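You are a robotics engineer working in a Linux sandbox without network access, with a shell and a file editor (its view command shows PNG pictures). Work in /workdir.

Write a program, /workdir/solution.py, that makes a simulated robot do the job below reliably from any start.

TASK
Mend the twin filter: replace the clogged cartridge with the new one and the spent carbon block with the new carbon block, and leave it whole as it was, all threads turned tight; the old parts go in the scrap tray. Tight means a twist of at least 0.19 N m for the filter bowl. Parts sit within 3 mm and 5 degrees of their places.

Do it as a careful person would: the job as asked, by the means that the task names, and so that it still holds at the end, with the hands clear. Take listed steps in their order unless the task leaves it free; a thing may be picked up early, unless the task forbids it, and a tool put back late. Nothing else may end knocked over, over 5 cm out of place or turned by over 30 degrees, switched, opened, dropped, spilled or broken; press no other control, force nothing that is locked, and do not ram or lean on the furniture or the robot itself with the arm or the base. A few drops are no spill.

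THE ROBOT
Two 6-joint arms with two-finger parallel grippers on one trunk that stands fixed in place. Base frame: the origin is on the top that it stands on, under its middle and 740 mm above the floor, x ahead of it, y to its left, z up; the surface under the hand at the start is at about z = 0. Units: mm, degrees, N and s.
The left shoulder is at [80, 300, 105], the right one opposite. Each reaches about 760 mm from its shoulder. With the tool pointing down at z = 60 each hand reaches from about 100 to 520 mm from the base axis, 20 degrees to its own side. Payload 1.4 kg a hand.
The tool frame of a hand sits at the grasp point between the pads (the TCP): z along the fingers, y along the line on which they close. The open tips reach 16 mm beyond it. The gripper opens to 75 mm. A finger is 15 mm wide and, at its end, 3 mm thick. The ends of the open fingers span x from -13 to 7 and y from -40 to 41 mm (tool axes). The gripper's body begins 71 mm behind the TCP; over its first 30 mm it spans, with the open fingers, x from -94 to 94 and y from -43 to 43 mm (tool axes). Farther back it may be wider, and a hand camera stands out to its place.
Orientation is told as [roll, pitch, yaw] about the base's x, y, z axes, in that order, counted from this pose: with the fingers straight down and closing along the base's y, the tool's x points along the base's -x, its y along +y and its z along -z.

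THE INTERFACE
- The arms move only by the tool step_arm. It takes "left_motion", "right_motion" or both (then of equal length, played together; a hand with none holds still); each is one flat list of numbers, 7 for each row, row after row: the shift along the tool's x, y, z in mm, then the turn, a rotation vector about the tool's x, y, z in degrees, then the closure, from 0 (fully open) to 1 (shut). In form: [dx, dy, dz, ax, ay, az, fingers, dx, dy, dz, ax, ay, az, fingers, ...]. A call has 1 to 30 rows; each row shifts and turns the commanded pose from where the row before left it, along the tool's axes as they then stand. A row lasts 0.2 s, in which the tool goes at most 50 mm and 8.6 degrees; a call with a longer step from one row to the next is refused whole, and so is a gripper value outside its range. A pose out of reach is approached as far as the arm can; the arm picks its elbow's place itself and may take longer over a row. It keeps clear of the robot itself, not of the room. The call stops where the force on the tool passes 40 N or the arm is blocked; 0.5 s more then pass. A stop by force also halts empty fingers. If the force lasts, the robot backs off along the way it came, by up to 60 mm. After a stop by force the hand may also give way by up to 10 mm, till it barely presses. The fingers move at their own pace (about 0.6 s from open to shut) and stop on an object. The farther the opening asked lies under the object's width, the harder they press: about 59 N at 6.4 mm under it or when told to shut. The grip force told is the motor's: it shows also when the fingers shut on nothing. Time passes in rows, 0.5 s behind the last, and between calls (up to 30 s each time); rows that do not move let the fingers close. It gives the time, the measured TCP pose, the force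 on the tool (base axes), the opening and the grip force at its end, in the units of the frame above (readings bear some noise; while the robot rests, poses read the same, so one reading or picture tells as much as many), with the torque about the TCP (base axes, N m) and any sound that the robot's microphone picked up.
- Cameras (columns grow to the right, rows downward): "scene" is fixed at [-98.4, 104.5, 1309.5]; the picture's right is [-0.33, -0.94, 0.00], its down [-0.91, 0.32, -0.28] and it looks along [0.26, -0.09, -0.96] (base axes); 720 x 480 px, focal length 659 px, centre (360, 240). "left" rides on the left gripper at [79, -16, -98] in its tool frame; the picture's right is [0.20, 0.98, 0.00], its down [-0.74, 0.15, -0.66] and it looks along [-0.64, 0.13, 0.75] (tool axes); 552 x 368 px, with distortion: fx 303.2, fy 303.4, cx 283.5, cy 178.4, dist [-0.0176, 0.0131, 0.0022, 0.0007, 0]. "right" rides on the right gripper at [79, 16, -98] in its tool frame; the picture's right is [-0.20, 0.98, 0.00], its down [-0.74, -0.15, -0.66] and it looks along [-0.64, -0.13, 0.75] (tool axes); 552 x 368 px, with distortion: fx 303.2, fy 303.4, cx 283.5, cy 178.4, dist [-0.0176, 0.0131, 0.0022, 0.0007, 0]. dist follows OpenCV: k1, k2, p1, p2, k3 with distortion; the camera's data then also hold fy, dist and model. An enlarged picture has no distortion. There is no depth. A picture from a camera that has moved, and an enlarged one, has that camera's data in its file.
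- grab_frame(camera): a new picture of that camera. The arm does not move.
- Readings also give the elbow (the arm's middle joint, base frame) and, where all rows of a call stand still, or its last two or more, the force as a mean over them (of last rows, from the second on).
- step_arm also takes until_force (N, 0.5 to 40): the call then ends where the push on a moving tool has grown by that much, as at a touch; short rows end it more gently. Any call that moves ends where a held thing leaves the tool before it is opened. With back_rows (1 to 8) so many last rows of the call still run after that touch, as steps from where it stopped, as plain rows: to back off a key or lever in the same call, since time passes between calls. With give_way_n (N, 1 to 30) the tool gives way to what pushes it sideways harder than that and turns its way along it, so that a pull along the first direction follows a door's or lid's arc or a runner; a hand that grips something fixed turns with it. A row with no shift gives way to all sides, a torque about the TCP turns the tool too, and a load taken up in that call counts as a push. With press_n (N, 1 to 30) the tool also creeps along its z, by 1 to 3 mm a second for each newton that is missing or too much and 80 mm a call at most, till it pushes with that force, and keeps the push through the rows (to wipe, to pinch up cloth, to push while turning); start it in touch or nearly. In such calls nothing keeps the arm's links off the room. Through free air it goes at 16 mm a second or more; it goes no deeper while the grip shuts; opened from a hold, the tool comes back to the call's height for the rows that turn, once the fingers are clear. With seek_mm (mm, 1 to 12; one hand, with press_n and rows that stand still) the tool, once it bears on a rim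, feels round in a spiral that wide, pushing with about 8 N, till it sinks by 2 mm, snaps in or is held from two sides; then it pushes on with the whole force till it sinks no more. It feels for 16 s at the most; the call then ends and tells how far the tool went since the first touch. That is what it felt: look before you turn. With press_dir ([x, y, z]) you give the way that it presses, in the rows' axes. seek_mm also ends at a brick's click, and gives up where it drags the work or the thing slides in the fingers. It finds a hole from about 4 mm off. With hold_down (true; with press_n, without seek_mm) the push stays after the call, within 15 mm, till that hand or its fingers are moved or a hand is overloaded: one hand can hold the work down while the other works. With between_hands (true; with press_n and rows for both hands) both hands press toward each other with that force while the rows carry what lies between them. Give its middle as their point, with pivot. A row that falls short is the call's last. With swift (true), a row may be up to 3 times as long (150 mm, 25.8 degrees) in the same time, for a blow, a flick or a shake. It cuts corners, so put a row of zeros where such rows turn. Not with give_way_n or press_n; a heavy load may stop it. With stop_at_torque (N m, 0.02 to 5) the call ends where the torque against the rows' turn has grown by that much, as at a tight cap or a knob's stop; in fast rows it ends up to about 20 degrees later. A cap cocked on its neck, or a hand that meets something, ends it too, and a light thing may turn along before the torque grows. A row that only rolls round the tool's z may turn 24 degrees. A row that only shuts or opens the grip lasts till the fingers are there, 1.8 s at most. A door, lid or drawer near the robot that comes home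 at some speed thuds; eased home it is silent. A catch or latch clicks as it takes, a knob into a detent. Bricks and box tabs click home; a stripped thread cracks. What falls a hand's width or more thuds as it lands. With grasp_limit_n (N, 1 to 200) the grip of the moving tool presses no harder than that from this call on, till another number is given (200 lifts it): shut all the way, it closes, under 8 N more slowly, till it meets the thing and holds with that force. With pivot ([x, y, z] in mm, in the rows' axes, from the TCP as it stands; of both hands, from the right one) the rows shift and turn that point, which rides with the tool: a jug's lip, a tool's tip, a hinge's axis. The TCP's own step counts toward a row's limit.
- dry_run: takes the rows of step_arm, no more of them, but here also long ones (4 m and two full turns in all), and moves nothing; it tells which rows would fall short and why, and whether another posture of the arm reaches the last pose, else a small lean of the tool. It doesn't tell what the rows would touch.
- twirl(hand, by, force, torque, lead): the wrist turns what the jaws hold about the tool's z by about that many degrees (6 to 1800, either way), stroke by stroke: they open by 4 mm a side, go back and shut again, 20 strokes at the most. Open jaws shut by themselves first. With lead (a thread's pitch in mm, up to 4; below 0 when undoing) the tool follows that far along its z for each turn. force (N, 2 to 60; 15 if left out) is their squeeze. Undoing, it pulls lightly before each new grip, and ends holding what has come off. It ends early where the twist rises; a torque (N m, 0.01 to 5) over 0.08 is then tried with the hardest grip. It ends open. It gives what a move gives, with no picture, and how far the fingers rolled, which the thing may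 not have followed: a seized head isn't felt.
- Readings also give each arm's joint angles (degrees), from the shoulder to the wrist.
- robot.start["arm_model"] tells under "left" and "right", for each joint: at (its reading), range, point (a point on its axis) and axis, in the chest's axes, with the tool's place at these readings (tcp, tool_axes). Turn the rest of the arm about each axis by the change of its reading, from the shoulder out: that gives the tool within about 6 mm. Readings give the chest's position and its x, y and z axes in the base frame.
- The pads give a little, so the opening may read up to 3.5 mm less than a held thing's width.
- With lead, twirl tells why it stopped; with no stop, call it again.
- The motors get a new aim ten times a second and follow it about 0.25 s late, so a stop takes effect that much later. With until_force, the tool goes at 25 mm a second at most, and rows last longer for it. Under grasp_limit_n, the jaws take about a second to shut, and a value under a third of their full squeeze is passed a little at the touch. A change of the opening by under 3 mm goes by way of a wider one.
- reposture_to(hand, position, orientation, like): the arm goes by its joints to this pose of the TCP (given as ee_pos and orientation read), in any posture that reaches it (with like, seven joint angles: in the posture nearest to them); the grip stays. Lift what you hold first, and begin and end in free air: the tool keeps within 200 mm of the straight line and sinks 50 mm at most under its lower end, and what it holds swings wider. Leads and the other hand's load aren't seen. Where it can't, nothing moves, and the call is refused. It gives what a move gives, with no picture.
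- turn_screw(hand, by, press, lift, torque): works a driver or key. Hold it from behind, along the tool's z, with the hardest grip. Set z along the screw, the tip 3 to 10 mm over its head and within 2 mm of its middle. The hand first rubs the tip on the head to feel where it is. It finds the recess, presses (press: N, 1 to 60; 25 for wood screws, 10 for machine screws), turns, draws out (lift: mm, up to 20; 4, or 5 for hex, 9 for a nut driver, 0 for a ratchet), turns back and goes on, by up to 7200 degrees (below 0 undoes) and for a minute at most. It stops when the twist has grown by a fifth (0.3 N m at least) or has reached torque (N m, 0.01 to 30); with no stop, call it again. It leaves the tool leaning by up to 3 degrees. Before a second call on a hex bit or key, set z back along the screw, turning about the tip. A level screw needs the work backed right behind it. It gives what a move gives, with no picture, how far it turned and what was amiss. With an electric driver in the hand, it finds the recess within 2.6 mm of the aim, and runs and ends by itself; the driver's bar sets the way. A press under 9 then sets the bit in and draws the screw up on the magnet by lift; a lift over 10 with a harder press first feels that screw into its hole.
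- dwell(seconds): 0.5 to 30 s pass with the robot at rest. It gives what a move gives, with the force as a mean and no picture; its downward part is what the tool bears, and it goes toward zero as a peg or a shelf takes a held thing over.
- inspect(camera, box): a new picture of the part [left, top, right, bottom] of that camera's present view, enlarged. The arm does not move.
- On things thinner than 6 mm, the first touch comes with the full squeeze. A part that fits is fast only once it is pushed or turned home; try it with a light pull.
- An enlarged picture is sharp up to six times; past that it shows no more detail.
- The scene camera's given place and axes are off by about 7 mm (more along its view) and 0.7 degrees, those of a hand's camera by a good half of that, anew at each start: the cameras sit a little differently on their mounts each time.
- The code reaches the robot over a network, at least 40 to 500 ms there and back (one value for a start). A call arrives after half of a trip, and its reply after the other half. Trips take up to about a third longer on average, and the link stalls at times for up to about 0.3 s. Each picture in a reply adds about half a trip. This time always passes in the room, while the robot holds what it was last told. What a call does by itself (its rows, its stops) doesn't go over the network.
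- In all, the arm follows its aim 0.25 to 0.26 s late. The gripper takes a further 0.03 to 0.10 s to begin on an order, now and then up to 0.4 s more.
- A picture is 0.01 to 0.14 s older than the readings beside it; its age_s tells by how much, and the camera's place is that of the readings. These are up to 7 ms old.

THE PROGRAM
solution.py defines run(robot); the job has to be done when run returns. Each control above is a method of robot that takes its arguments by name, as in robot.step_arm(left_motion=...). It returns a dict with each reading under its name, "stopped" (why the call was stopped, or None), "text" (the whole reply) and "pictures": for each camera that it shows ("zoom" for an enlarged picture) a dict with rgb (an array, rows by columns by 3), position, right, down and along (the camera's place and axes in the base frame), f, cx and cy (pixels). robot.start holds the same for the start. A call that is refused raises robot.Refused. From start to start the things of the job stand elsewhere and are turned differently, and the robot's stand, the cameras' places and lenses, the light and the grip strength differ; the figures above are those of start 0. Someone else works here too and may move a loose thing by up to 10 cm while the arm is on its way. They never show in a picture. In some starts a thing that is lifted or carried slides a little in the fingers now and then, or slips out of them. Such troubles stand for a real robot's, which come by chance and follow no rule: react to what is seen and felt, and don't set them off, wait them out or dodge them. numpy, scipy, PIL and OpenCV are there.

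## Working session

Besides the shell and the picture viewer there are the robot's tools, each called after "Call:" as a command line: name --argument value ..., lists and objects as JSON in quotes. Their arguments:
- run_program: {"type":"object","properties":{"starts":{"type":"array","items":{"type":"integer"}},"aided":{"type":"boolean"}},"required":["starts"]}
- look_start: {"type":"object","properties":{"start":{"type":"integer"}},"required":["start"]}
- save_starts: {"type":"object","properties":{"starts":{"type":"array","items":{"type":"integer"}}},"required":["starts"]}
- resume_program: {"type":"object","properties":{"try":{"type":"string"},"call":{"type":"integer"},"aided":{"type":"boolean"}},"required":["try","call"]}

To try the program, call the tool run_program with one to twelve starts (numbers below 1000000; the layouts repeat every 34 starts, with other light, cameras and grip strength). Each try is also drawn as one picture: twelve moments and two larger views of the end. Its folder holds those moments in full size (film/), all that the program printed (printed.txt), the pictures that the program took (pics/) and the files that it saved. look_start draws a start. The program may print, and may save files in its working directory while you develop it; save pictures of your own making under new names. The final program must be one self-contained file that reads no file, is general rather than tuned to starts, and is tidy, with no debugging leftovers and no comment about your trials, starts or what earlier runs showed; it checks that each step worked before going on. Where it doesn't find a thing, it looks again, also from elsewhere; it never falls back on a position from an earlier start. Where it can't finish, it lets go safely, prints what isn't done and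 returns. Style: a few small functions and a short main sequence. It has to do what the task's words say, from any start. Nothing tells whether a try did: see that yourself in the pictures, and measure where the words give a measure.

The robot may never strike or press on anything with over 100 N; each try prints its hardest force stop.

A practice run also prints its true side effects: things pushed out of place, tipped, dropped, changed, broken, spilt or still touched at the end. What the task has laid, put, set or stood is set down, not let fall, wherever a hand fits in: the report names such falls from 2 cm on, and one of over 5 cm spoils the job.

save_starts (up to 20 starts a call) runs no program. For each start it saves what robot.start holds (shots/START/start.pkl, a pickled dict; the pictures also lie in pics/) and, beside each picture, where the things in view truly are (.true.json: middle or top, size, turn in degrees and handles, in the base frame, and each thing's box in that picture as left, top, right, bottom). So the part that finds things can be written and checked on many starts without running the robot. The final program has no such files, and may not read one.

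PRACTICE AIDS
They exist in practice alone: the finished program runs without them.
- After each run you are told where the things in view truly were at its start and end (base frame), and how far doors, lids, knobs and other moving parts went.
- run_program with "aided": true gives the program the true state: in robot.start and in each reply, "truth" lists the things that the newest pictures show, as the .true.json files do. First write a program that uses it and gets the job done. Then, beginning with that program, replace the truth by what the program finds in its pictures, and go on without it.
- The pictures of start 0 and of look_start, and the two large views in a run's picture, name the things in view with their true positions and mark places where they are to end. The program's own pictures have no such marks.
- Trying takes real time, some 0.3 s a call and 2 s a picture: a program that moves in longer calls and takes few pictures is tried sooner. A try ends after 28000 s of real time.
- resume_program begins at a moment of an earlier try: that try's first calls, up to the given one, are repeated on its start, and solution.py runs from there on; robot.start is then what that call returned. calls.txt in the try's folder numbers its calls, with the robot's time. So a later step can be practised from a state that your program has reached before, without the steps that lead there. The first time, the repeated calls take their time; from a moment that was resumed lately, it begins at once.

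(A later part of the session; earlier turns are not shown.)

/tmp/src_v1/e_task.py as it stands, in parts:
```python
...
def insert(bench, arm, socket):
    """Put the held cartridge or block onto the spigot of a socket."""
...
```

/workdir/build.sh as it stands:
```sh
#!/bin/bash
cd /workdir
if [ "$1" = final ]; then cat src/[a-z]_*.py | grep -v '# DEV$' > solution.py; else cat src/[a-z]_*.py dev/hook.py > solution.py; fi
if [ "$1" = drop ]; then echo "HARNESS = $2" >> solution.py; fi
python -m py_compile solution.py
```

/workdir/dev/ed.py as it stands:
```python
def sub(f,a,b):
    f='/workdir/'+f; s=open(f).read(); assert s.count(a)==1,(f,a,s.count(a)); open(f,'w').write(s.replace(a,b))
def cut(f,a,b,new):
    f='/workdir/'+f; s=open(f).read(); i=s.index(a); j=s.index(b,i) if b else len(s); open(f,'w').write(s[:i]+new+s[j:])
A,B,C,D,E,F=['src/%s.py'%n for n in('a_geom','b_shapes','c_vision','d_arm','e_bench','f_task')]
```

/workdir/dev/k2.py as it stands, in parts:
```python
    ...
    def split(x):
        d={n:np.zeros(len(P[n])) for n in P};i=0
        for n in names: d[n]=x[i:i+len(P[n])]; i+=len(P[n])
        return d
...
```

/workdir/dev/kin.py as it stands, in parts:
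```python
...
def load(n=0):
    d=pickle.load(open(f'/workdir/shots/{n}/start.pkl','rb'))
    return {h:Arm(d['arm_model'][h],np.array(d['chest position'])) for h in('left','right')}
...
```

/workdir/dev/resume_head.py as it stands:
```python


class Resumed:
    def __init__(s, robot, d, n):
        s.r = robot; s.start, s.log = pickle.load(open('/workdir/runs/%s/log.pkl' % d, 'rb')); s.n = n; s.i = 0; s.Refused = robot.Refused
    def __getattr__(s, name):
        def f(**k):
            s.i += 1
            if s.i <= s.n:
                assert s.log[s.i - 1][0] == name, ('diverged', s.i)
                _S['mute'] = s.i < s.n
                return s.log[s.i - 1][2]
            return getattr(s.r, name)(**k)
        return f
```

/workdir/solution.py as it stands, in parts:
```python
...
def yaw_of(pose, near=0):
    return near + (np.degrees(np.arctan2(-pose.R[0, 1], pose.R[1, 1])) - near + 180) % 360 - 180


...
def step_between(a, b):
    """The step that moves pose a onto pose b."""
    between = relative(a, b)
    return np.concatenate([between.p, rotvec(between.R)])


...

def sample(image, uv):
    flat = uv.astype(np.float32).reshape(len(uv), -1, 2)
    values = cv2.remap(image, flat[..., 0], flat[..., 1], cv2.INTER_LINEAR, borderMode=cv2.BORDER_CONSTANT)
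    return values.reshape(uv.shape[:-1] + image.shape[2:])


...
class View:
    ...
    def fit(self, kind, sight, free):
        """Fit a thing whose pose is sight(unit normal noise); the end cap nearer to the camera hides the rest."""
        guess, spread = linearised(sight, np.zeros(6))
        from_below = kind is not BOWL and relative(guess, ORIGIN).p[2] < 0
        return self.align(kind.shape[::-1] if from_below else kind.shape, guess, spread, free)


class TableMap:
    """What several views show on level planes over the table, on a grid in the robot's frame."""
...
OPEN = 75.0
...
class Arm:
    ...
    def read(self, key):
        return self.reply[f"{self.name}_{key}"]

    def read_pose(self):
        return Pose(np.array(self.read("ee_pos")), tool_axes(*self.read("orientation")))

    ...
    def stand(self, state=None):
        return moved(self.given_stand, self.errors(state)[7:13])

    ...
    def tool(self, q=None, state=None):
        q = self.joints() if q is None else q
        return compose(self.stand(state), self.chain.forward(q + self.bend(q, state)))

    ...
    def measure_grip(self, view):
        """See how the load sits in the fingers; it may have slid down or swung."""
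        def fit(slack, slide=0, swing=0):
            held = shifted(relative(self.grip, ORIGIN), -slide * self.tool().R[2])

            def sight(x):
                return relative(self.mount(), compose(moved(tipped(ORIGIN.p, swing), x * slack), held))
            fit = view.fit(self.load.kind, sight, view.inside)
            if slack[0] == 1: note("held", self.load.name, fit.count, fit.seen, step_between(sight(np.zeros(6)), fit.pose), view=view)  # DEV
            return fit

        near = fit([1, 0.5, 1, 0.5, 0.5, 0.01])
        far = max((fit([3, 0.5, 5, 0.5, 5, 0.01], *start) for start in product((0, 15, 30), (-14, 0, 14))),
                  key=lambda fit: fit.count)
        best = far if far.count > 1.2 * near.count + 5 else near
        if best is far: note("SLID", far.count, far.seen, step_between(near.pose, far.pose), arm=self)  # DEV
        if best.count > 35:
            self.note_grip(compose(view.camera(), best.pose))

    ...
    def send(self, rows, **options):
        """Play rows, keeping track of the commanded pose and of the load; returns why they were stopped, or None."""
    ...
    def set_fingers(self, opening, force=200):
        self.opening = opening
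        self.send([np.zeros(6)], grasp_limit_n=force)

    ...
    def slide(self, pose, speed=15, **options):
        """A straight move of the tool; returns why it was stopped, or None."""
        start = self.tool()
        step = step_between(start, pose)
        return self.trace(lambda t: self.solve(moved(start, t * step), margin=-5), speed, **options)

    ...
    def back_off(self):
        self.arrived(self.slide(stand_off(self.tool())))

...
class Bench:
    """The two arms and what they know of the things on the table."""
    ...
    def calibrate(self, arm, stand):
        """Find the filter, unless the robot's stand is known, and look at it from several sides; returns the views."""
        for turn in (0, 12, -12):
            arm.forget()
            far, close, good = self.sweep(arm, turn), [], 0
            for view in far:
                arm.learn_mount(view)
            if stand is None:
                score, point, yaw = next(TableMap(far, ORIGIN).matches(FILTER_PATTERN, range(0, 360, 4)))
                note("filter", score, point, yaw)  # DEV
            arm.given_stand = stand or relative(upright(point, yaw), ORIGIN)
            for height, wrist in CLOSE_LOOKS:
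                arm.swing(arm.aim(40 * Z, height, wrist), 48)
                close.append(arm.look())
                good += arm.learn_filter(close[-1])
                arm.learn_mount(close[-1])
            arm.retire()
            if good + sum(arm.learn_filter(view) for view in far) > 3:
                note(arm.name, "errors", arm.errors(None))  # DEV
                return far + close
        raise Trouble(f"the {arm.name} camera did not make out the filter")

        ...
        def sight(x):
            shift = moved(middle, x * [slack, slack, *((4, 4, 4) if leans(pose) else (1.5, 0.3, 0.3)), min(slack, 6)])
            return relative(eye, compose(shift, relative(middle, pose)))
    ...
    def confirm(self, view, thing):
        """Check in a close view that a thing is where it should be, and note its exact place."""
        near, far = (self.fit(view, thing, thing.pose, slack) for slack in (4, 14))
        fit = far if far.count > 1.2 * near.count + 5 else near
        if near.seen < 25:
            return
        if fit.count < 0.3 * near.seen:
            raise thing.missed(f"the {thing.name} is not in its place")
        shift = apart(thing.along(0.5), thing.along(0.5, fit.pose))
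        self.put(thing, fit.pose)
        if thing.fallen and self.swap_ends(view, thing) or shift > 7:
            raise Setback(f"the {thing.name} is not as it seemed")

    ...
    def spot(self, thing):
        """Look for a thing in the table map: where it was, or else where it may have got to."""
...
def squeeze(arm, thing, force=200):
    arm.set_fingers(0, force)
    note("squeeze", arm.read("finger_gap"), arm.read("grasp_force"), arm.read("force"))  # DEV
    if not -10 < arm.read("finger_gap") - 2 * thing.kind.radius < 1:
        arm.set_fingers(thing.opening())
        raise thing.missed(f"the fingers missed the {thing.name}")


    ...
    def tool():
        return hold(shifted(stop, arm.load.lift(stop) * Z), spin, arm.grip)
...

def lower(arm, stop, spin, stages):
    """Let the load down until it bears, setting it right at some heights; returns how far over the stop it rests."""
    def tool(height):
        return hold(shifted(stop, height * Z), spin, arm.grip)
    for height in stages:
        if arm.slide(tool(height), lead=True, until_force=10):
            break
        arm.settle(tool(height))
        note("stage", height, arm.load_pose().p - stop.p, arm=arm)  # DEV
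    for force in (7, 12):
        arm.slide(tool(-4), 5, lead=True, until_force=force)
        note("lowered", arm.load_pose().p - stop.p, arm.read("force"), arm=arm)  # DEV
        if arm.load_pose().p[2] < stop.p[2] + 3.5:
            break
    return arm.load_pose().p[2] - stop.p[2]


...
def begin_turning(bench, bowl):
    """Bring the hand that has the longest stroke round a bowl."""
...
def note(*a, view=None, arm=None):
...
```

```bash
cd /workdir; python - <<'E'
import sys; sys.path.insert(0,'dev')
from ed import *
sub(F,'def lower(arm, stop, spin, stages):','def lower(arm, stop, spin, heights):')
sub(F,'    for height in stages:\n        if arm.slide(tool(height)','    for height in heights:\n        if arm.slide(tool(height)')
sub(D,'''            fit = view.fit(self.load.kind, sight, view.inside)
            if slack[0] == 1: note("held", self.load.name, fit.count, fit.seen, step_between(sight(np.zeros(6)), fit.pose), view=view)  # DEV
            return fit
''','''            return view.fit(self.load.kind, sight, view.inside)
''')
sub(D,'''        best = far if far.count > 1.2 * near.count + 5 else near
''','''        best = better(near, far)
''')
sub(E,'''        fit = far if far.count > 1.2 * near.count + 5 else near
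''','''        fit = better(near, far)
''')
sub(C,'''def sample(image, uv):''','''def better(near, far):
    """Of two fits, the one near the guess, unless the other is clearly better."""
    return far if far.count > 1.2 * near.count + 5 else near


def sample(image, uv):''')
E
./build.sh final; python - <<'E'
import ast,re,collections
s=open('/workdir/solution.py').read(); t=ast.parse(s)
names=collections.Counter()
for n in ast.walk(t):
    if isinstance(n,ast.Name) and isinstance(n.ctx,ast.Load): names[n.id]+=1
    if isinstance(n,ast.Attribute) and isinstance(n.ctx,ast.Load): names[n.attr]+=1
for n in ast.walk(t):
    if isinstance(n,(ast.FunctionDef,ast.ClassDef)) and not names[n.name] and not n.name.startswith('__'): print('unused def',n.name)
    if isinstance(n,(ast.Import,ast.ImportFrom)):
        for a in n.names:
            if not names[a.asname or a.name]: print('unused import',a.name)
    if isinstance(n,ast.Name) and isinstance(n.ctx,ast.Store) and not names[n.id] and n.id!='_': print('unused name',n.id,n.lineno)
    if isinstance(n,ast.Attribute) and isinstance(n.ctx,ast.Store) and not names[n.attr]: print('unused attr',n.attr,n.lineno)
for f in ast.walk(t):
    if isinstance(f,ast.FunctionDef):
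        loads={n.id for n in ast.walk(f) if isinstance(n,ast.Name) and isinstance(n.ctx,ast.Load)}
        for n in ast.walk(f):
            if isinstance(n,ast.Name) and isinstance(n.ctx,ast.Store) and n.id not in loads and n.id!='_': print('unused local',f.name,n.id)
        for a in f.args.args:
            if a.arg not in loads and a.arg!='self': print('unused arg',f.name,a.arg)
        if f.end_lineno-f.lineno>22: print('long',f.name,f.end_lineno-f.lineno+1)
print([w for w in ('note(','DEV','truth','debug','open(','start ') if w in s], max(map(len,s.split('\n'))), s.count('\n'))
E
grep -n "note(" solution.py; ls start0/pics; python -c "
import cv2
im=cv2.imread('start0/pics/000_scene.png'); print(im.shape)"; ls pics | head
```

```text
unused local matches score
unused local matches score
unused local calibrate score
['start '] 120 1427
000_left.json
000_left.png
000_right.json
000_right.png
000_scene.json
000_scene.png
(480, 720, 3)
```

```bash
cd /workdir; python - <<'E'
import pickle,cv2,numpy as np
s,log=pickle.load(open('runs/031_start128/log.pkl','rb'))
best=[]
for i,(n,k,r) in enumerate(log[:60]):
    if n=='grab_frame':
        im=list(r['pictures'].values())[0]['rgb']; best.append(((im.min(2)>190).mean(),i,im))
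best.sort(key=lambda b:-b[0])
cv2.imwrite('t.png',np.hstack([cv2.resize(b[2],None,fx=1.4,fy=1.4,interpolation=cv2.INTER_CUBIC) for b in best[:2]])[...,::-1])
E
```

```text
(no output)
```

View /workdir/t.png

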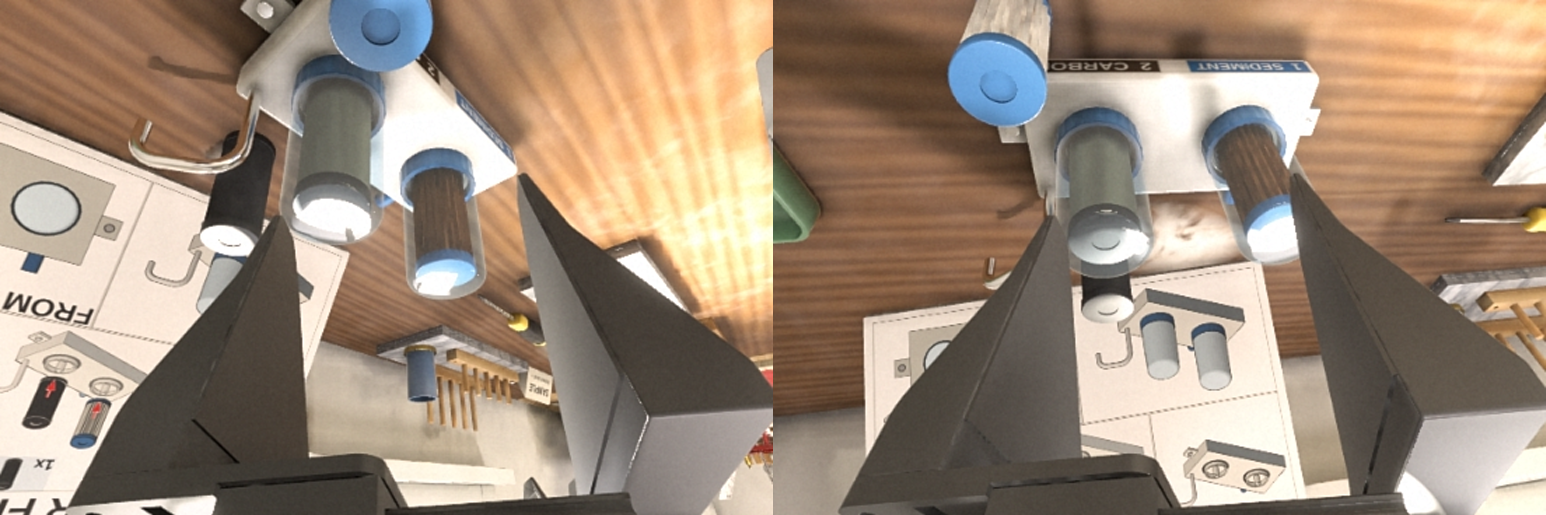

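```bash
cd /workdir; python - <<'E'
import sys; sys.path.insert(0,'dev')
from ed import *
sub(E,'score, point, yaw = next(TableMap','_, point, yaw = next(TableMap')
sub(E,'note("filter", score, point, yaw)','note("filter", _, point, yaw)')
E
./build.sh final; cp solution.py /tmp/final_v1.py; cp -r src /tmp/src_v4; md5sum solution.py; tail -22 solution.py
```

```text
1242b67215d326a722e5699ccc29116a  solution.py
        arm.load = None
        arm.set_fingers(OPEN)
        arm.come_clear()
        arm.retire()


def run(robot):
    bench = Bench(robot)
    to_do = [step for bowl, old, new in zip(bench.bowls, bench.old, bench.new)
             for step in ((put_aside, bowl), (take_out, old), (put_in, new), (put_on, bowl))]
    to_do += [(scrap, old) for old in bench.old]
    try:
        survey(bench)
        while to_do:
            action, thing = to_do[0]
            action(bench, thing)
            to_do.pop(0)
    except (Trouble, robot.Refused) as trouble:
        left = (f"{action.__name__.replace('_', ' ')} the {thing.name}" for action, thing in dict.fromkeys(to_do))
        print(f"Stopped: {trouble}. Not done: {', '.join(left)}.")
    for arm in bench.arms:
        stand_down(bench, arm)
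```

Call:
run_program --starts '[2040,2041,2042,2043,2047,2049,2051,2060,2062,2067,2071,2073]'

```text
start 2040: the program ran to its end; ended at 669 s after 399 calls; force stops 0; side effects: none; picture: runs/032_start2040/film.png
truly, at the start (base frame, mm): new cartridge middle [203.0, -111.0, 46.0], turned 134.0 degrees; new carbon block middle [190.0, -32.0, 46.0], turned -96.0 degrees; filter bowl middle [310.0, 122.0, 80.0], turned -90.0 degrees; filter bowl middle [310.0, 18.0, 80.0], turned -90.0 degrees; clogged cartridge middle [310.0, 122.0, 74.0], turned -90.0 degrees; spent carbon block middle [310.0, 18.0, 74.0], turned -90.0 degrees; scrap tray middle [288.0, -263.0, 15.0], turned -86.0 degrees; cross screwdriver middle [435.0, 490.0, 15.0], turned -90.0 degrees; twin filter leaflet middle [565.0, -77.0, 133.0], turned -108.0 degrees; bare marble slab middle [300.0, 550.0, 16.0], turned -90.0 degrees; finished plate stand middle [620.0, 610.0, 64.0], turned -90.0 degrees
truly, at the end (base frame, mm): new cartridge middle [310.0, 122.0, 74.0], turned 169.0 degrees; new carbon block middle [310.0, 18.0, 74.0], turned -75.0 degrees; filter bowl middle [310.0, 122.0, 80.0], turned -114.0 degrees; filter bowl middle [310.0, 18.0, 80.0], turned -112.0 degrees; clogged cartridge middle [287.0, -225.0, 50.0], turned -152.0 degrees; spent carbon block middle [290.0, -305.0, 50.0], turned 165.0 degrees; scrap tray middle [288.0, -263.0, 15.0], turned -86.0 degrees; cross screwdriver middle [435.0, 490.0, 15.0], turned -90.0 degrees; bare marble slab middle [300.0, 550.0, 16.0], turned -90.0 degrees; twin filter leaflet middle [565.0, -77.0, 133.0], turned -108.0 degrees; finished plate stand middle [620.0, 610.0, 64.0], turned -90.0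 degrees

start 2041: the program ran to its end; ended at 762 s after 397 calls; force stops 0; side effects: none; picture: runs/032_start2041/film.png
truly, at the start (base frame, mm): new cartridge middle [392.0, 7.0, 46.0], turned -159.0 degrees; new carbon block middle [111.0, -155.0, 46.0], turned -122.0 degrees; filter bowl middle [260.0, 72.0, 80.0], turned -90.0 degrees; filter bowl middle [260.0, -32.0, 80.0], turned -90.0 degrees; clogged cartridge middle [260.0, 72.0, 74.0], turned -90.0 degrees; spent carbon block middle [260.0, -32.0, 74.0], turned -90.0 degrees; scrap top [329.0, -244.0, 4.0], turned 72.0 degrees; scrap tray middle [329.0, -244.0, 15.0], turned 72.0 degrees; cross screwdriver middle [385.0, 440.0, 15.0], turned -90.0 degrees; bare marble slab middle [250.0, 500.0, 16.0], turned -90.0 degrees; twin filter leaflet middle [564.0, -24.0, 133.0], turned -94.0 degrees; finished plate stand middle [570.0, 560.0, 64.0], turned -90.0 degrees
truly, at the end (base frame, mm): new cartridge middle [260.0, 72.0, 74.0], turned -167.0 degrees; new carbon block middle [260.0, -32.0, 74.0], turned -147.0 degrees; filter bowl middle [260.0, 72.0, 80.0], turned -110.0 degrees; filter bowl middle [260.0, -32.0, 80.0], turned -64.0 degrees; clogged cartridge middle [344.0, -206.0, 50.0], turned -134.0 degrees; spent carbon block middle [316.0, -283.0, 50.0], turned 169.0 degrees; scrap top [329.0, -244.0, 4.0], turned 72.0 degrees; scrap tray middle [329.0, -244.0, 15.0], turned 72.0 degrees; cross screwdriver middle [385.0, 440.0, 15.0], turned -90.0 degrees; bare marble slab middle [250.0, 500.0, 16.0], turned -90.0 degrees; finished plate stand middle [570.0, 560.0, 64.0], turned -90.0 degrees; twin filter leaflet middle [564.0, -24.0, 133.0], turned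 -94.0 degrees

start 2042: the program ran to its end; ended at 644 s after 401 calls; force stops 0; side effects: none; picture: runs/032_start2042/film.png
truly, at the start (base frame, mm): new cartridge middle [245.0, -122.0, 46.0], turned 94.0 degrees; new carbon block middle [81.0, -141.0, 46.0], turned -154.0 degrees; filter bowl middle [260.0, 72.0, 80.0], turned -90.0 degrees; filter bowl middle [260.0, -32.0, 80.0], turned -90.0 degrees; clogged cartridge middle [260.0, 72.0, 74.0], turned -90.0 degrees; spent carbon block middle [260.0, -32.0, 74.0], turned -90.0 degrees; scrap top [279.0, -315.0, 4.0], turned -77.0 degrees; scrap tray middle [279.0, -315.0, 15.0], turned -77.0 degrees; cross screwdriver middle [385.0, 440.0, 15.0], turned -90.0 degrees; twin filter leaflet middle [527.0, 80.0, 133.0], turned -85.0 degrees; bare marble slab middle [250.0, 500.0, 16.0], turned -90.0 degrees; finished plate stand middle [570.0, 560.0, 64.0], turned -90.0 degrees
truly, at the end (base frame, mm): new cartridge middle [260.0, 72.0, 74.0], turned 104.0 degrees; new carbon block middle [260.0, -32.0, 74.0], turned 174.0 degrees; filter bowl middle [260.0, 72.0, 80.0], turned -107.0 degrees; filter bowl middle [260.0, -32.0, 80.0], turned -73.0 degrees; clogged cartridge middle [290.0, -355.0, 50.0], turned -167.0 degrees; spent carbon block middle [267.0, -276.0, 50.0], turned 142.0 degrees; scrap tray middle [279.0, -315.0, 15.0], turned -77.0 degrees; cross screwdriver middle [385.0, 440.0, 15.0], turned -90.0 degrees; bare marble slab middle [250.0, 500.0, 16.0], turned -90.0 degrees; twin filter leaflet middle [527.0, 80.0, 133.0], turned -85.0 degrees; finished plate stand middle [570.0, 560.0, 64.0], turned -90.0 degrees

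start 2043: the program ran to its end; ended at 716 s after 427 calls; force stops 0; side effects: none; picture: runs/032_start2043/film.png
truly, at the start (base frame, mm): new cartridge middle [256.0, -311.0, 46.0], turned -139.0 degrees; new carbon block middle [163.0, -240.0, 46.0], turned 56.0 degrees; filter bowl middle [360.0, 22.0, 80.0], turned -90.0 degrees; filter bowl middle [360.0, -82.0, 80.0], turned -90.0 degrees; clogged cartridge middle [360.0, 22.0, 74.0], turned -90.0 degrees; spent carbon block middle [360.0, -82.0, 74.0], turned -90.0 degrees; scrap top [426.0, -293.0, 4.0], turned -44.0 degrees; scrap tray middle [426.0, -293.0, 15.0], turned -44.0 degrees; cross screwdriver middle [485.0, 390.0, 15.0], turned -90.0 degrees; bare marble slab middle [350.0, 450.0, 16.0], turned -90.0 degrees; finished plate stand middle [670.0, 510.0, 64.0], turned -90.0 degrees; twin filter leaflet middle [678.0, -13.0, 133.0], turned -91.0 degrees
truly, at the end (base frame, mm): new cartridge middle [360.0, 22.0, 74.0], turned -67.0 degrees; new carbon block middle [360.0, -82.0, 74.0], turned 103.0 degrees; filter bowl middle [360.0, 22.0, 80.0], turned 0.0 degrees; filter bowl middle [360.0, -82.0, 80.0], turned -153.0 degrees; clogged cartridge middle [455.0, -320.0, 50.0], turned -140.0 degrees; spent carbon block middle [396.0, -265.0, 50.0], turned 163.0 degrees; scrap tray middle [426.0, -293.0, 15.0], turned -44.0 degrees; bare marble slab middle [350.0, 450.0, 16.0], turned -90.0 degrees; cross screwdriver middle [485.0, 390.0, 15.0], turned -90.0 degrees; finished plate stand middle [670.0, 510.0, 64.0], turned -90.0 degrees

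start 2047: the program ran to its end; ended at 696 s after 395 calls; force stops 0; side effects: none; picture: runs/032_start2047/film.png
truly, at the start (base frame, mm): new cartridge middle [344.0, 15.0, 46.0], turned 143.0 degrees; new carbon block middle [148.0, -36.0, 46.0], turned -137.0 degrees; filter bowl middle [260.0, 122.0, 80.0], turned -90.0 degrees; filter bowl middle [260.0, 18.0, 80.0], turned -90.0 degrees; clogged cartridge middle [260.0, 122.0, 74.0], turned -90.0 degrees; spent carbon block middle [260.0, 18.0, 74.0], turned -90.0 degrees; scrap top [301.0, -148.0, 4.0], turned 177.0 degrees; scrap tray middle [301.0, -148.0, 15.0], turned 177.0 degrees; cross screwdriver middle [385.0, 490.0, 15.0], turned -90.0 degrees; twin filter leaflet middle [563.0, 61.0, 133.0], turned -88.0 degrees; bare marble slab middle [250.0, 550.0, 16.0], turned -90.0 degrees; finished plate stand middle [570.0, 610.0, 64.0], turned -90.0 degrees
truly, at the end (base frame, mm): new cartridge middle [260.0, 122.0, 74.0], turned -125.0 degrees; new carbon block middle [260.0, 18.0, 74.0], turned -116.0 degrees; filter bowl middle [260.0, 122.0, 80.0], turned -111.0 degrees; filter bowl middle [260.0, 18.0, 80.0], turned -111.0 degrees; clogged cartridge middle [340.0, -152.0, 50.0], turned -127.0 degrees; spent carbon block middle [259.0, -146.0, 50.0], turned -167.0 degrees; scrap top [301.0, -148.0, 4.0], turned 177.0 degrees; cross screwdriver middle [385.0, 490.0, 15.0], turned -90.0 degrees; scrap tray middle [301.0, -148.0, 15.0], turned 177.0 degrees; bare marble slab middle [250.0, 550.0, 16.0], turned -90.0 degrees; twin filter leaflet middle [563.0, 61.0, 133.0], turned -88.0 degrees; finished plate stand middle [570.0, 610.0, 64.0], turned -90.0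 degrees

start 2049: the program ran to its end; ended at 734 s after 413 calls; force stops 0; side effects: none; picture: runs/032_start2049/film.png
truly, at the start (base frame, mm): new cartridge middle [245.0, 110.0, 46.0], turned 141.0 degrees; new carbon block middle [230.0, 19.0, 46.0], turned -53.0 degrees; filter bowl middle [360.0, 122.0, 80.0], turned -90.0 degrees; filter bowl middle [360.0, 18.0, 80.0], turned -90.0 degrees; clogged cartridge middle [360.0, 122.0, 74.0], turned -90.0 degrees; spent carbon block middle [360.0, 18.0, 74.0], turned -90.0 degrees; scrap top [352.0, -239.0, 4.0], turned -93.0 degrees; scrap tray middle [352.0, -239.0, 15.0], turned -93.0 degrees; cross screwdriver middle [485.0, 490.0, 15.0], turned -90.0 degrees; bare marble slab middle [350.0, 550.0, 16.0], turned -90.0 degrees; twin filter leaflet middle [582.0, -14.0, 133.0], turned -100.0 degrees; finished plate stand middle [670.0, 610.0, 64.0], turned -90.0 degrees
truly, at the end (base frame, mm): new cartridge middle [360.0, 122.0, 74.0], turned 157.0 degrees; new carbon block middle [360.0, 18.0, 74.0], turned -37.0 degrees; filter bowl middle [360.0, 122.0, 80.0], turned -113.0 degrees; filter bowl middle [360.0, 18.0, 80.0], turned -14.0 degrees; clogged cartridge middle [355.0, -200.0, 50.0], turned -125.0 degrees; spent carbon block middle [351.0, -279.0, 50.0], turned -82.0 degrees; scrap top [352.0, -239.0, 4.0], turned -93.0 degrees; scrap tray middle [352.0, -239.0, 15.0], turned -93.0 degrees; bare marble slab middle [350.0, 550.0, 16.0], turned -90.0 degrees; twin filter leaflet middle [582.0, -14.0, 133.0], turned -100.0 degrees; cutlery beaker middle [15.0, 525.0, 43.0], turned -92.0 degrees

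start 2051: the program ran to its end; ended at 792 s after 399 calls; force stops 0; side effects: none; picture: runs/032_start2051/film.png
truly, at the start (base frame, mm): new cartridge middle [387.0, 27.0, 46.0], turned -28.0 degrees; new carbon block middle [109.0, -16.0, 46.0], turned -113.0 degrees; filter bowl middle [310.0, 122.0, 80.0], turned -90.0 degrees; filter bowl middle [310.0, 18.0, 80.0], turned -90.0 degrees; clogged cartridge middle [310.0, 122.0, 74.0], turned -90.0 degrees; spent carbon block middle [310.0, 18.0, 74.0], turned -90.0 degrees; scrap top [320.0, -160.0, 4.0], turned -117.0 degrees; scrap tray middle [320.0, -160.0, 15.0], turned -117.0 degrees; cross screwdriver middle [435.0, 490.0, 15.0], turned -90.0 degrees; bare marble slab middle [300.0, 550.0, 16.0], turned -90.0 degrees; twin filter leaflet middle [548.0, 1.0, 133.0], turned -90.0 degrees; finished plate stand middle [620.0, 610.0, 64.0], turned -90.0 degrees
truly, at the end (base frame, mm): new cartridge middle [310.0, 122.0, 74.0], turned -73.0 degrees; new carbon block middle [310.0, 18.0, 74.0], turned -90.0 degrees; filter bowl middle [310.0, 122.0, 80.0], turned -113.0 degrees; filter bowl middle [310.0, 18.0, 80.0], turned -111.0 degrees; clogged cartridge middle [340.0, -126.0, 50.0], turned -118.0 degrees; spent carbon block middle [301.0, -197.0, 50.0], turned -170.0 degrees; scrap top [320.0, -160.0, 4.0], turned -117.0 degrees; cross screwdriver middle [435.0, 490.0, 15.0], turned -90.0 degrees; scrap tray middle [320.0, -160.0, 15.0], turned -117.0 degrees; bare marble slab middle [300.0, 550.0, 16.0], turned -90.0 degrees; twin filter leaflet middle [548.0, 1.0, 133.0], turned -90.0 degrees; finished plate stand middle [620.0, 610.0, 64.0], turned -90.0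 degrees

start 2060: the program ran to its end; ended at 755 s after 448 calls; force stops 0; side effects: none; picture: runs/032_start2060/film.png
truly, at the start (base frame, mm): new cartridge middle [304.0, -296.0, 46.0], turned 90.0 degrees; new carbon block middle [316.0, -175.0, 46.0], turned -9.0 degrees; filter bowl middle [360.0, 122.0, 80.0], turned -90.0 degrees; filter bowl middle [360.0, 18.0, 80.0], turned -90.0 degrees; clogged cartridge middle [360.0, 122.0, 74.0], turned -90.0 degrees; spent carbon block middle [360.0, 18.0, 74.0], turned -90.0 degrees; scrap top [467.0, -221.0, 4.0], turned -92.0 degrees; scrap tray middle [467.0, -221.0, 15.0], turned -92.0 degrees; cross screwdriver middle [485.0, 490.0, 15.0], turned -90.0 degrees; twin filter leaflet middle [570.0, 104.0, 133.0], turned -94.0 degrees; bare marble slab middle [350.0, 550.0, 16.0], turned -90.0 degrees; finished plate stand middle [670.0, 610.0, 64.0], turned -90.0 degrees
truly, at the end (base frame, mm): new cartridge middle [360.0, 122.0, 74.0], turned -169.0 degrees; new carbon block middle [360.0, 18.0, 74.0], turned 2.0 degrees; filter bowl middle [360.0, 122.0, 80.0], turned -109.0 degrees; filter bowl middle [360.0, 18.0, 80.0], turned -62.0 degrees; clogged cartridge middle [472.0, -181.0, 50.0], turned -128.0 degrees; spent carbon block middle [467.0, -261.0, 50.0], turned 171.0 degrees; scrap top [467.0, -221.0, 4.0], turned -92.0 degrees; scrap tray middle [467.0, -221.0, 15.0], turned -92.0 degrees; cross screwdriver middle [485.0, 490.0, 15.0], turned -90.0 degrees; bare marble slab middle [350.0, 550.0, 16.0], turned -90.0 degrees; twin filter leaflet middle [570.0, 104.0, 133.0], turned -94.0 degrees; cutlery beaker middle [15.0, 525.0, 43.0], turned -92.0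 degrees

start 2062: the program ran to its end; ended at 658 s after 414 calls; force stops 0; side effects: none; picture: runs/032_start2062/film.png
truly, at the start (base frame, mm): new cartridge middle [85.0, -26.0, 46.0], turned 70.0 degrees; new carbon block middle [328.0, -192.0, 46.0], turned -20.0 degrees; filter bowl middle [260.0, 72.0, 80.0], turned -90.0 degrees; filter bowl middle [260.0, -32.0, 80.0], turned -90.0 degrees; clogged cartridge middle [260.0, 72.0, 74.0], turned -90.0 degrees; spent carbon block middle [260.0, -32.0, 74.0], turned -90.0 degrees; cross screwdriver middle [385.0, 440.0, 15.0], turned -90.0 degrees; bare marble slab middle [250.0, 500.0, 16.0], turned -90.0 degrees; scrap tray middle [162.0, -150.0, 15.0], turned 2.0 degrees; twin filter leaflet middle [557.0, -33.0, 133.0], turned -97.0 degrees; finished plate stand middle [570.0, 560.0, 64.0], turned -90.0 degrees
truly, at the end (base frame, mm): new cartridge middle [260.0, 72.0, 74.0], turned -32.0 degrees; new carbon block middle [260.0, -32.0, 74.0], turned 52.0 degrees; filter bowl middle [260.0, 72.0, 80.0], turned -135.0 degrees; filter bowl middle [260.0, -32.0, 80.0], turned -71.0 degrees; clogged cartridge middle [203.0, -152.0, 50.0], turned -76.0 degrees; spent carbon block middle [120.0, -148.0, 50.0], turned -63.0 degrees; scrap top [162.0, -150.0, 4.0], turned 2.0 degrees; cross screwdriver middle [385.0, 440.0, 15.0], turned -90.0 degrees; bare marble slab middle [250.0, 500.0, 16.0], turned -90.0 degrees; scrap tray middle [162.0, -150.0, 15.0], turned 2.0 degrees; twin filter leaflet middle [557.0, -33.0, 133.0], turned -97.0 degrees

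start 2067: the program ran to its end; ended at 639 s after 419 calls; force stops 0; side effects: none; picture: runs/032_start2067/film.png
truly, at the start (base frame, mm): new cartridge middle [402.0, -83.0, 46.0], turned -8.0 degrees; new carbon block middle [182.0, -190.0, 46.0], turned -41.0 degrees; filter bowl middle [310.0, 122.0, 80.0], turned -90.0 degrees; filter bowl middle [310.0, 18.0, 80.0], turned -90.0 degrees; clogged cartridge middle [310.0, 122.0, 74.0], turned -90.0 degrees; spent carbon block middle [310.0, 18.0, 74.0], turned -90.0 degrees; scrap top [398.0, -252.0, 4.0], turned -99.0 degrees; scrap tray middle [398.0, -252.0, 15.0], turned -99.0 degrees; cross screwdriver middle [435.0, 490.0, 15.0], turned -90.0 degrees; bare marble slab middle [300.0, 550.0, 16.0], turned -90.0 degrees; twin filter leaflet middle [599.0, 60.0, 133.0], turned -93.0 degrees; finished plate stand middle [620.0, 610.0, 64.0], turned -90.0 degrees
truly, at the end (base frame, mm): new cartridge middle [310.0, 122.0, 74.0], turned -15.0 degrees; new carbon block middle [310.0, 18.0, 74.0], turned -23.0 degrees; filter bowl middle [310.0, 122.0, 80.0], turned -113.0 degrees; filter bowl middle [310.0, 18.0, 80.0], turned -125.0 degrees; clogged cartridge middle [404.0, -214.0, 50.0], turned -136.0 degrees; spent carbon block middle [393.0, -291.0, 50.0], turned 157.0 degrees; scrap top [398.0, -252.0, 4.0], turned -99.0 degrees; scrap tray middle [398.0, -252.0, 15.0], turned -99.0 degrees; cross screwdriver middle [435.0, 490.0, 15.0], turned -90.0 degrees; bare marble slab middle [300.0, 550.0, 16.0], turned -90.0 degrees; twin filter leaflet middle [599.0, 60.0, 133.0], turned -93.0 degrees

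start 2071: the program ran to its end; ended at 634 s after 403 calls; force stops 0; side effects: none; picture: runs/032_start2071/film.png
truly, at the start (base frame, mm): new cartridge middle [252.0, -341.0, 46.0], turned -144.0 degrees; new carbon block middle [102.0, -100.0, 46.0], turned 111.0 degrees; filter bowl middle [310.0, 122.0, 80.0], turned -90.0 degrees; filter bowl middle [310.0, 18.0, 80.0], turned -90.0 degrees; clogged cartridge middle [310.0, 122.0, 74.0], turned -90.0 degrees; spent carbon block middle [310.0, 18.0, 74.0], turned -90.0 degrees; scrap tray middle [353.0, -155.0, 15.0], turned -90.0 degrees; cross screwdriver middle [435.0, 490.0, 15.0], turned -90.0 degrees; bare marble slab middle [300.0, 550.0, 16.0], turned -90.0 degrees; twin filter leaflet middle [572.0, -17.0, 133.0], turned -84.0 degrees; finished plate stand middle [620.0, 610.0, 64.0], turned -90.0 degrees
truly, at the end (base frame, mm): new cartridge middle [310.0, 122.0, 74.0], turned 9.0 degrees; new carbon block middle [310.0, 18.0, 74.0], turned 157.0 degrees; filter bowl middle [310.0, 122.0, 80.0], turned -112.0 degrees; filter bowl middle [310.0, 18.0, 80.0], turned -111.0 degrees; clogged cartridge middle [355.0, -114.0, 50.0], turned -107.0 degrees; spent carbon block middle [356.0, -194.0, 50.0], turned -132.0 degrees; scrap tray middle [353.0, -155.0, 15.0], turned -90.0 degrees; cross screwdriver middle [435.0, 490.0, 15.0], turned -90.0 degrees; bare marble slab middle [300.0, 550.0, 16.0], turned -90.0 degrees; twin filter leaflet middle [572.0, -17.0, 133.0], turned -84.0 degrees; finished plate stand middle [620.0, 610.0, 64.0], turned -90.0 degrees

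start 2073: the program ran to its end; ended at 802 s after 407 calls; force stops 0; side effects: none; picture: runs/032_start2073/film.png
truly, at the start (base frame, mm): new cartridge middle [159.0, -221.0, 46.0], turned -34.0 degrees; new carbon block middle [253.0, 23.0, 46.0], turned -107.0 degrees; filter bowl middle [360.0, 72.0, 80.0], turned -90.0 degrees; filter bowl middle [360.0, -32.0, 80.0], turned -90.0 degrees; clogged cartridge middle [360.0, 72.0, 74.0], turned -90.0 degrees; spent carbon block middle [360.0, -32.0, 74.0], turned -90.0 degrees; scrap top [333.0, -196.0, 4.0], turned -88.0 degrees; scrap tray middle [333.0, -196.0, 15.0], turned -88.0 degrees; cross screwdriver middle [485.0, 440.0, 15.0], turned -90.0 degrees; bare marble slab middle [350.0, 500.0, 16.0], turned -90.0 degrees; twin filter leaflet middle [560.0, 19.0, 133.0], turned -86.0 degrees; finished plate stand middle [670.0, 560.0, 64.0], turned -90.0 degrees; cutlery beaker middle [15.0, 475.0, 43.0], turned -92.0 degrees
truly, at the end (base frame, mm): new cartridge middle [360.0, 72.0, 74.0], turned 58.0 degrees; new carbon block middle [360.0, -32.0, 74.0], turned -101.0 degrees; filter bowl middle [360.0, 72.0, 80.0], turned -145.0 degrees; filter bowl middle [360.0, -32.0, 80.0], turned -58.0 degrees; clogged cartridge middle [331.0, -157.0, 50.0], turned -113.0 degrees; spent carbon block middle [335.0, -235.0, 50.0], turned -77.0 degrees; scrap top [333.0, -196.0, 4.0], turned -88.0 degrees; scrap tray middle [333.0, -196.0, 15.0], turned -88.0 degrees; bare marble slab middle [350.0, 500.0, 16.0], turned -90.0 degrees; cross screwdriver middle [485.0, 440.0, 15.0], turned -90.0 degrees; twin filter leaflet middle [560.0, 19.0, 133.0], turned -86.0 degrees
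```

```bash
cd /workdir; wc -c runs/032_*/printed.txt | tail -13; ls runs/032_start2060 runs/032_start2060/film; ls runs/032_start2060/pics | wc -l; sed -n '1,3p;205,212p' runs/032_start2060/calls.txt | cut -c1-260; cat dev/mont.py
```

```text
0 runs/032_start2040/printed.txt
0 runs/032_start2041/printed.txt
0 runs/032_start2042/printed.txt
0 runs/032_start2043/printed.txt
0 runs/032_start2047/printed.txt
0 runs/032_start2049/printed.txt
0 runs/032_start2051/printed.txt
0 runs/032_start2060/printed.txt
0 runs/032_start2062/printed.txt
0 runs/032_start2067/printed.txt
0 runs/032_start2071/printed.txt
0 runs/032_start2073/printed.txt
0 total
runs/032_start2060:
calls.txt
film
film.png
pics
printed.txt
solution.py

runs/032_start2060/film:
00_0s.png
01_36s.png
02_59s.png
03_94s.png
04_124s.png
05_178s.png
06_223s.png
07_315s.png
08_400s.png
09_556s.png
10_652s.png
11_755s.png
144
1 1.3 s step_arm
2 2.8 s step_arm
3 3.9 s step_arm
205 317.6 s step_arm
206 318.5 s step_arm
207 318.7 s grab_frame
208 320.2 s step_arm
209 321.1 s step_arm
210 322.7 s step_arm
211 323.6 s step_arm
212 324.5 s step_arm
import sys
from PIL import Image, ImageDraw
out,cols,sc=sys.argv[1],int(sys.argv[2]),float(sys.argv[3]); fs=sys.argv[4:]
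ims=[Image.open(f).convert('RGB') for f in fs]
w=int(max(i.width for i in ims)*sc);h=int(max(i.height for i in ims)*sc)
M=Image.new('RGB',(w*cols,h*((len(ims)+cols-1)//cols)))
for k,(i,f) in enumerate(zip(ims,fs)):
    s=min(w/i.width,h/i.height); i=i.resize((int(i.width*s),int(i.height*s)),Image.LANCZOS)
    ImageDraw.Draw(i).text((3,3),f.split('/')[-1][:-4],fill=(255,255,0))
    M.paste(i,((k%cols)*w,(k//cols)*h))
M.save(out)
```

View /workdir/runs/032_start2060/film.png

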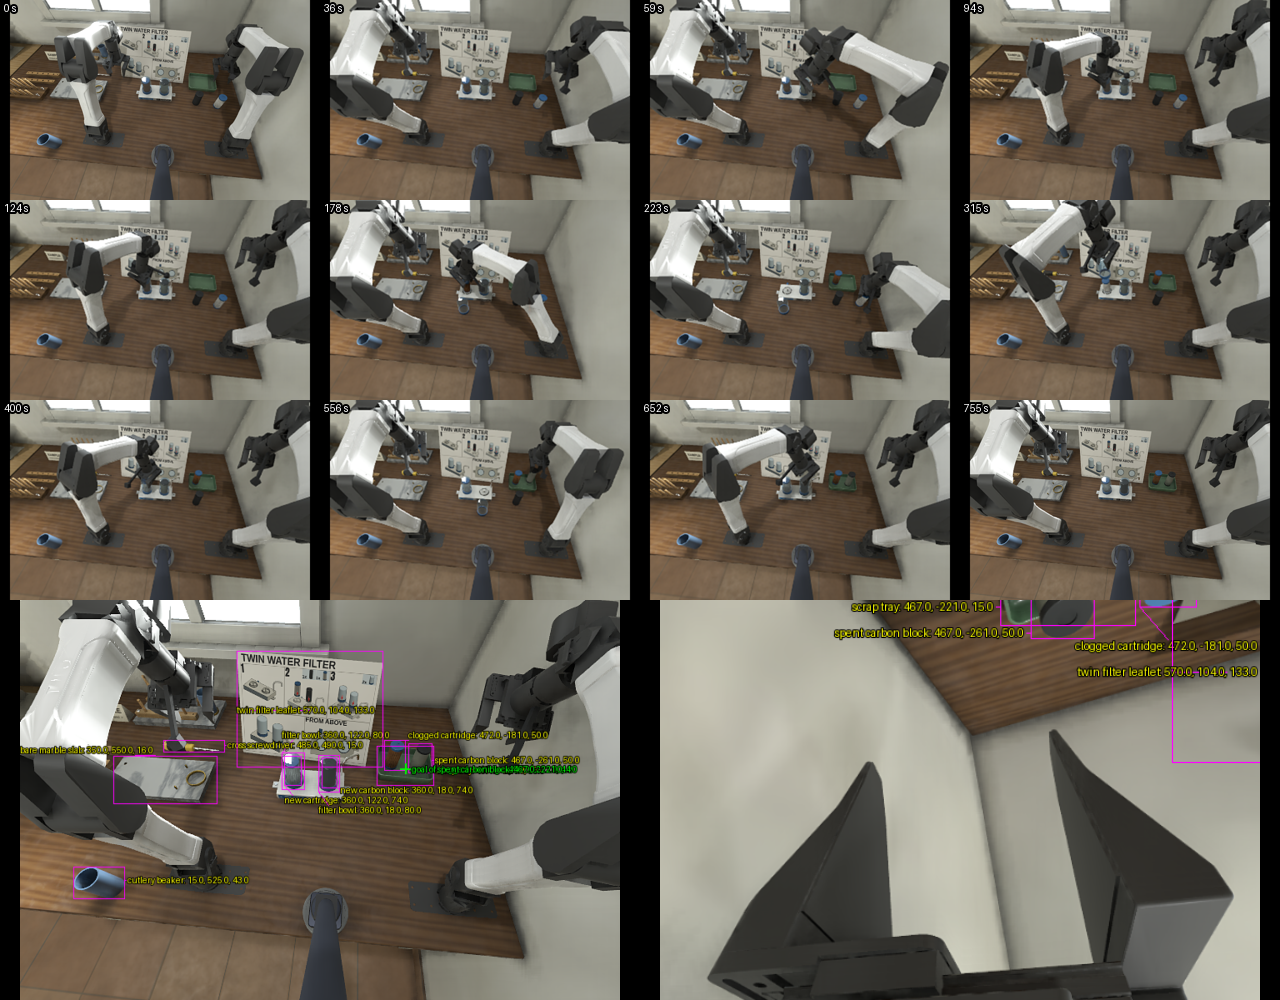

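```bash
cd /workdir; cat dev/mkexp.py | head -30; for d in runs/032_*; do echo -n "$d $(grep -c grab_frame $d/calls.txt) $(tail -1 $d/calls.txt) : "; ls $d/pics | grep png | sed -E 's/^[0-9]+_(.).*/\1/' | tr -d '\n'; echo; done; ls runs/032_start2060/pics | head -4
```

```text
"""mkexp.py RUN N exp.py: solution.py = that run's program replayed to call N, then experiment(bench)."""
import sys
d,n,f=sys.argv[1:4]
s=open(f'/workdir/runs/{d}/solution.py').read()+open('/workdir/dev/resume_head.py').read()+open(f).read()+f'''
class Cut(BaseException): pass
_init=Bench.__init__
def _i(self,robot): _S['bench']=self; _init(self,robot)
Bench.__init__=_i
class CutOnce(Resumed):
    cut=False
    def __getattr__(s,name):
        if s.i=={n} and not s.cut: s.cut=True; raise Cut
        return Resumed.__getattr__(s,name)
_run2=run
def run(robot):
    try: _run2(CutOnce(robot,'{d}',{n}))
    except Cut: pass
    _S['mute']=False
    try: experiment(_S['bench'])
    except Exception: traceback.print_exc(file=__import__('sys').stdout)
    r=_S['robot']; pickle.dump((r.start,r.log),open('log.pkl','wb'))
'''
open('/workdir/solution.py','w').write(s)
runs/032_start2040 59 399 669.1 s step_arm : lrsllllllllrrrrrrrrrllllrrrrlllllllllllllllllrrrrlllllllllllll
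runs/032_start2041 59 397 761.9 s step_arm : lrsllllllllrrrrrrrrrllllrrrrlllllllllllllrrrrrrrrllllllllllllr
runs/032_start2042 59 401 643.7 s step_arm : lrsllllllllrrrrrrrrrllllrrrrrrrrrrlllllllrrrrrrrrllllllrrrrrrr
runs/032_start2043 62 427 716.0 s step_arm : lrsllllllllrrrrrrrrrllllrrrrrrrrrrrrrlllllllrrrrrrrrllllllrrrrrrr
runs/032_start2047 59 395 695.7 s step_arm : lrsllllllllrrrrrrrrrllllrrrrlllllllllllllllllrrrrlllllllllllll
runs/032_start2049 59 413 733.4 s step_arm : lrsllllllllrrrrrrrrrllllrrrrlllllllllllllllllrrrrlllllllllllll
runs/032_start2051 59 399 791.6 s step_arm : lrsllllllllrrrrrrrrrllllrrrrlllllllllllllllllrrrrrrrrrrlllllll
runs/032_start2060 69 448 755.0 s step_arm : lrsllllllllrrrrrrrrrllllrrrrrrrrrrrrlllllllllllllllllrrrrrrrrrrrrlllllll
runs/032_start2062 59 414 658.2 s step_arm : lrsllllllllrrrrrrrrrllllrrrrrrrrrrlllllllrrrrllllrrrrrrllllllr
runs/032_start2067 61 419 638.9 s step_arm : lrsllllllllrrrrrrrrrllllrrrrlllllllllllllllrrrrrrrrllllllllllllr
runs/032_start2071 59 403 634.3 s step_arm : lrsllllllllrrrrrrrrrllllrrrrrrrrrrlllllllllllrrrrlllllllllllll
runs/032_start2073 59 407 802.2 s step_arm : lrsllllllllrrrrrrrrrllllrrrrlllllllllllllrrrrrrrrllllllrrrrrrr
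000_left.json
000_left.png
000_right.json
000_right.png
```

```bash
cd /workdir; python dev/mont.py t.png 6 0.45 $(ls runs/032_start2060/pics/*.png | sed -n '29,46p') $(ls runs/032_start2060/pics/*.png | sed -n '54,65p'); cat dev/resume_head.py
```

```text
class Resumed:
    def __init__(s, robot, d, n):
        s.r = robot; s.start, s.log = pickle.load(open('/workdir/runs/%s/log.pkl' % d, 'rb')); s.n = n; s.i = 0; s.Refused = robot.Refused
    def __getattr__(s, name):
        def f(**k):
            s.i += 1
            if s.i <= s.n:
                assert s.log[s.i - 1][0] == name, ('diverged', s.i)
                _S['mute'] = s.i < s.n
                return s.log[s.i - 1][2]
            return getattr(s.r, name)(**k)
        return f
```

View /workdir/t.png

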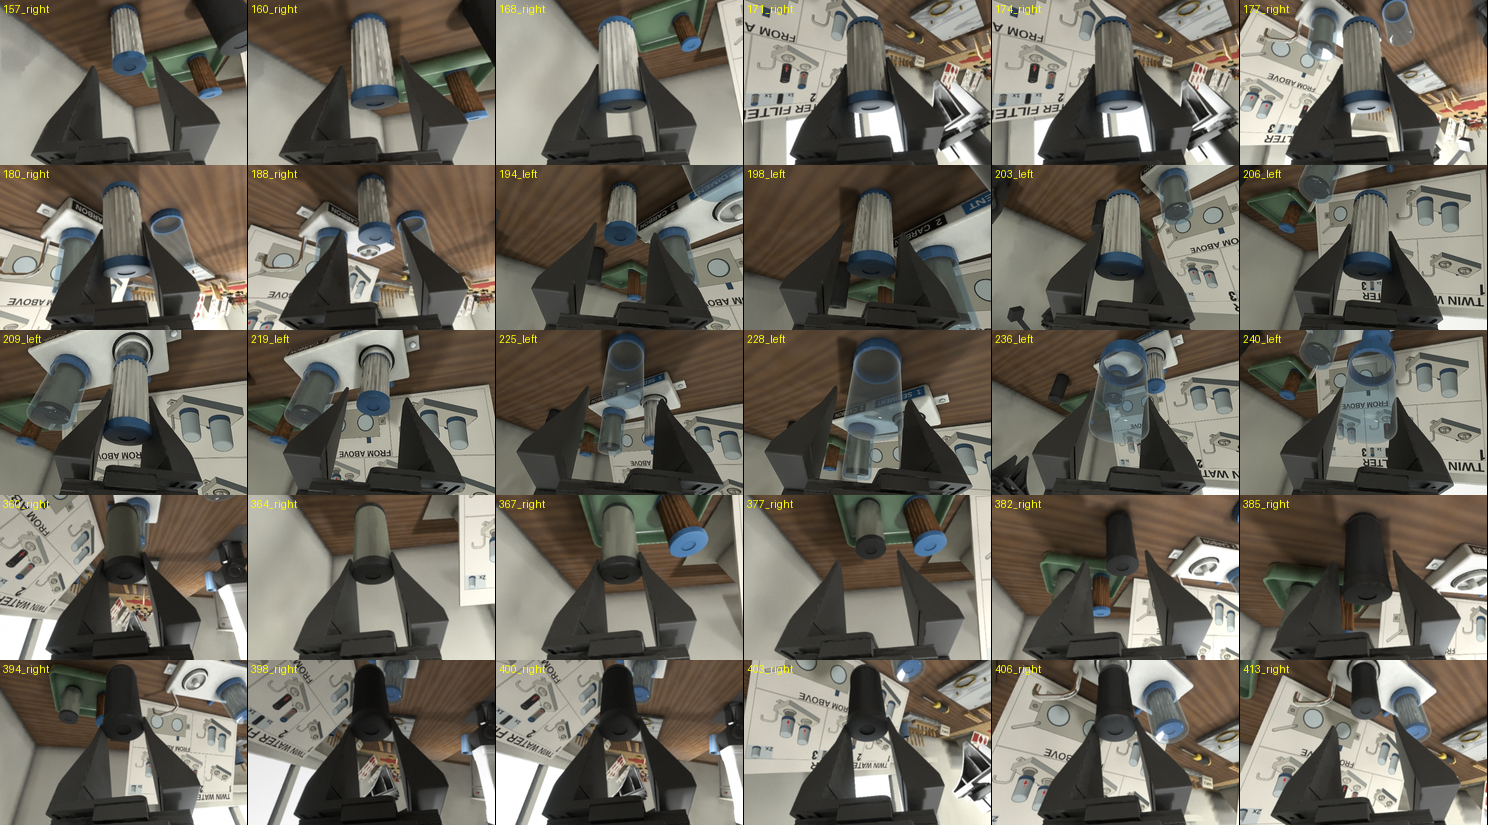

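```bash
cd /workdir; python dev/mont.py t.png 8 0.34 $(ls runs/032_start2043/pics/*.png | sed -n '25,40p') $(ls runs/032_start2067/pics/*.png | sed -n '25,40p') $(ls runs/032_start2067/pics/*.png | sed -n '44,59p')
cat > dev/loosen.py <<'E'


def run(robot):
    import pickle
    class R:
        start = dict(pickle.load(open('/workdir/shots/%s/start.pkl' % START, 'rb')))
        Refused = robot.Refused
        def __getattr__(s, n): return getattr(robot, n)
    bench = Bench(R())
    for arm in bench.arms:
        arm.reply = robot.start; arm.command = arm.read_pose()
    views = bench.calibrate(bench.left, None)
    views += bench.calibrate(bench.right, bench.left.stand())
    bench.table = TableMap(views, bench.right.stand())
    bench.spot(bench.tray)
    for bowl in bench.bowls:
        arm, grip, low, spin, high = begin_turning(bench, bowl)
        squeeze(arm, bowl, 200)
        y0, out = yaw_of(arm.tool()), []
        for _ in range(26):
            arm.send([np.append(np.zeros(3), 1.5 * arm.tool().R[2])])
            out.append('%.0f:%.2f' % (yaw_of(arm.tool(), y0) - y0, arm.read('ft_torque')[2]))
        print(bowl.name, arm.name, *out)
        arm.set_fingers(OPEN); arm.back_off()
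E
(cat /tmp/final_v1.py dev/loosen.py; echo "START = 2043") > solution.py
```

```text
(no output)
```

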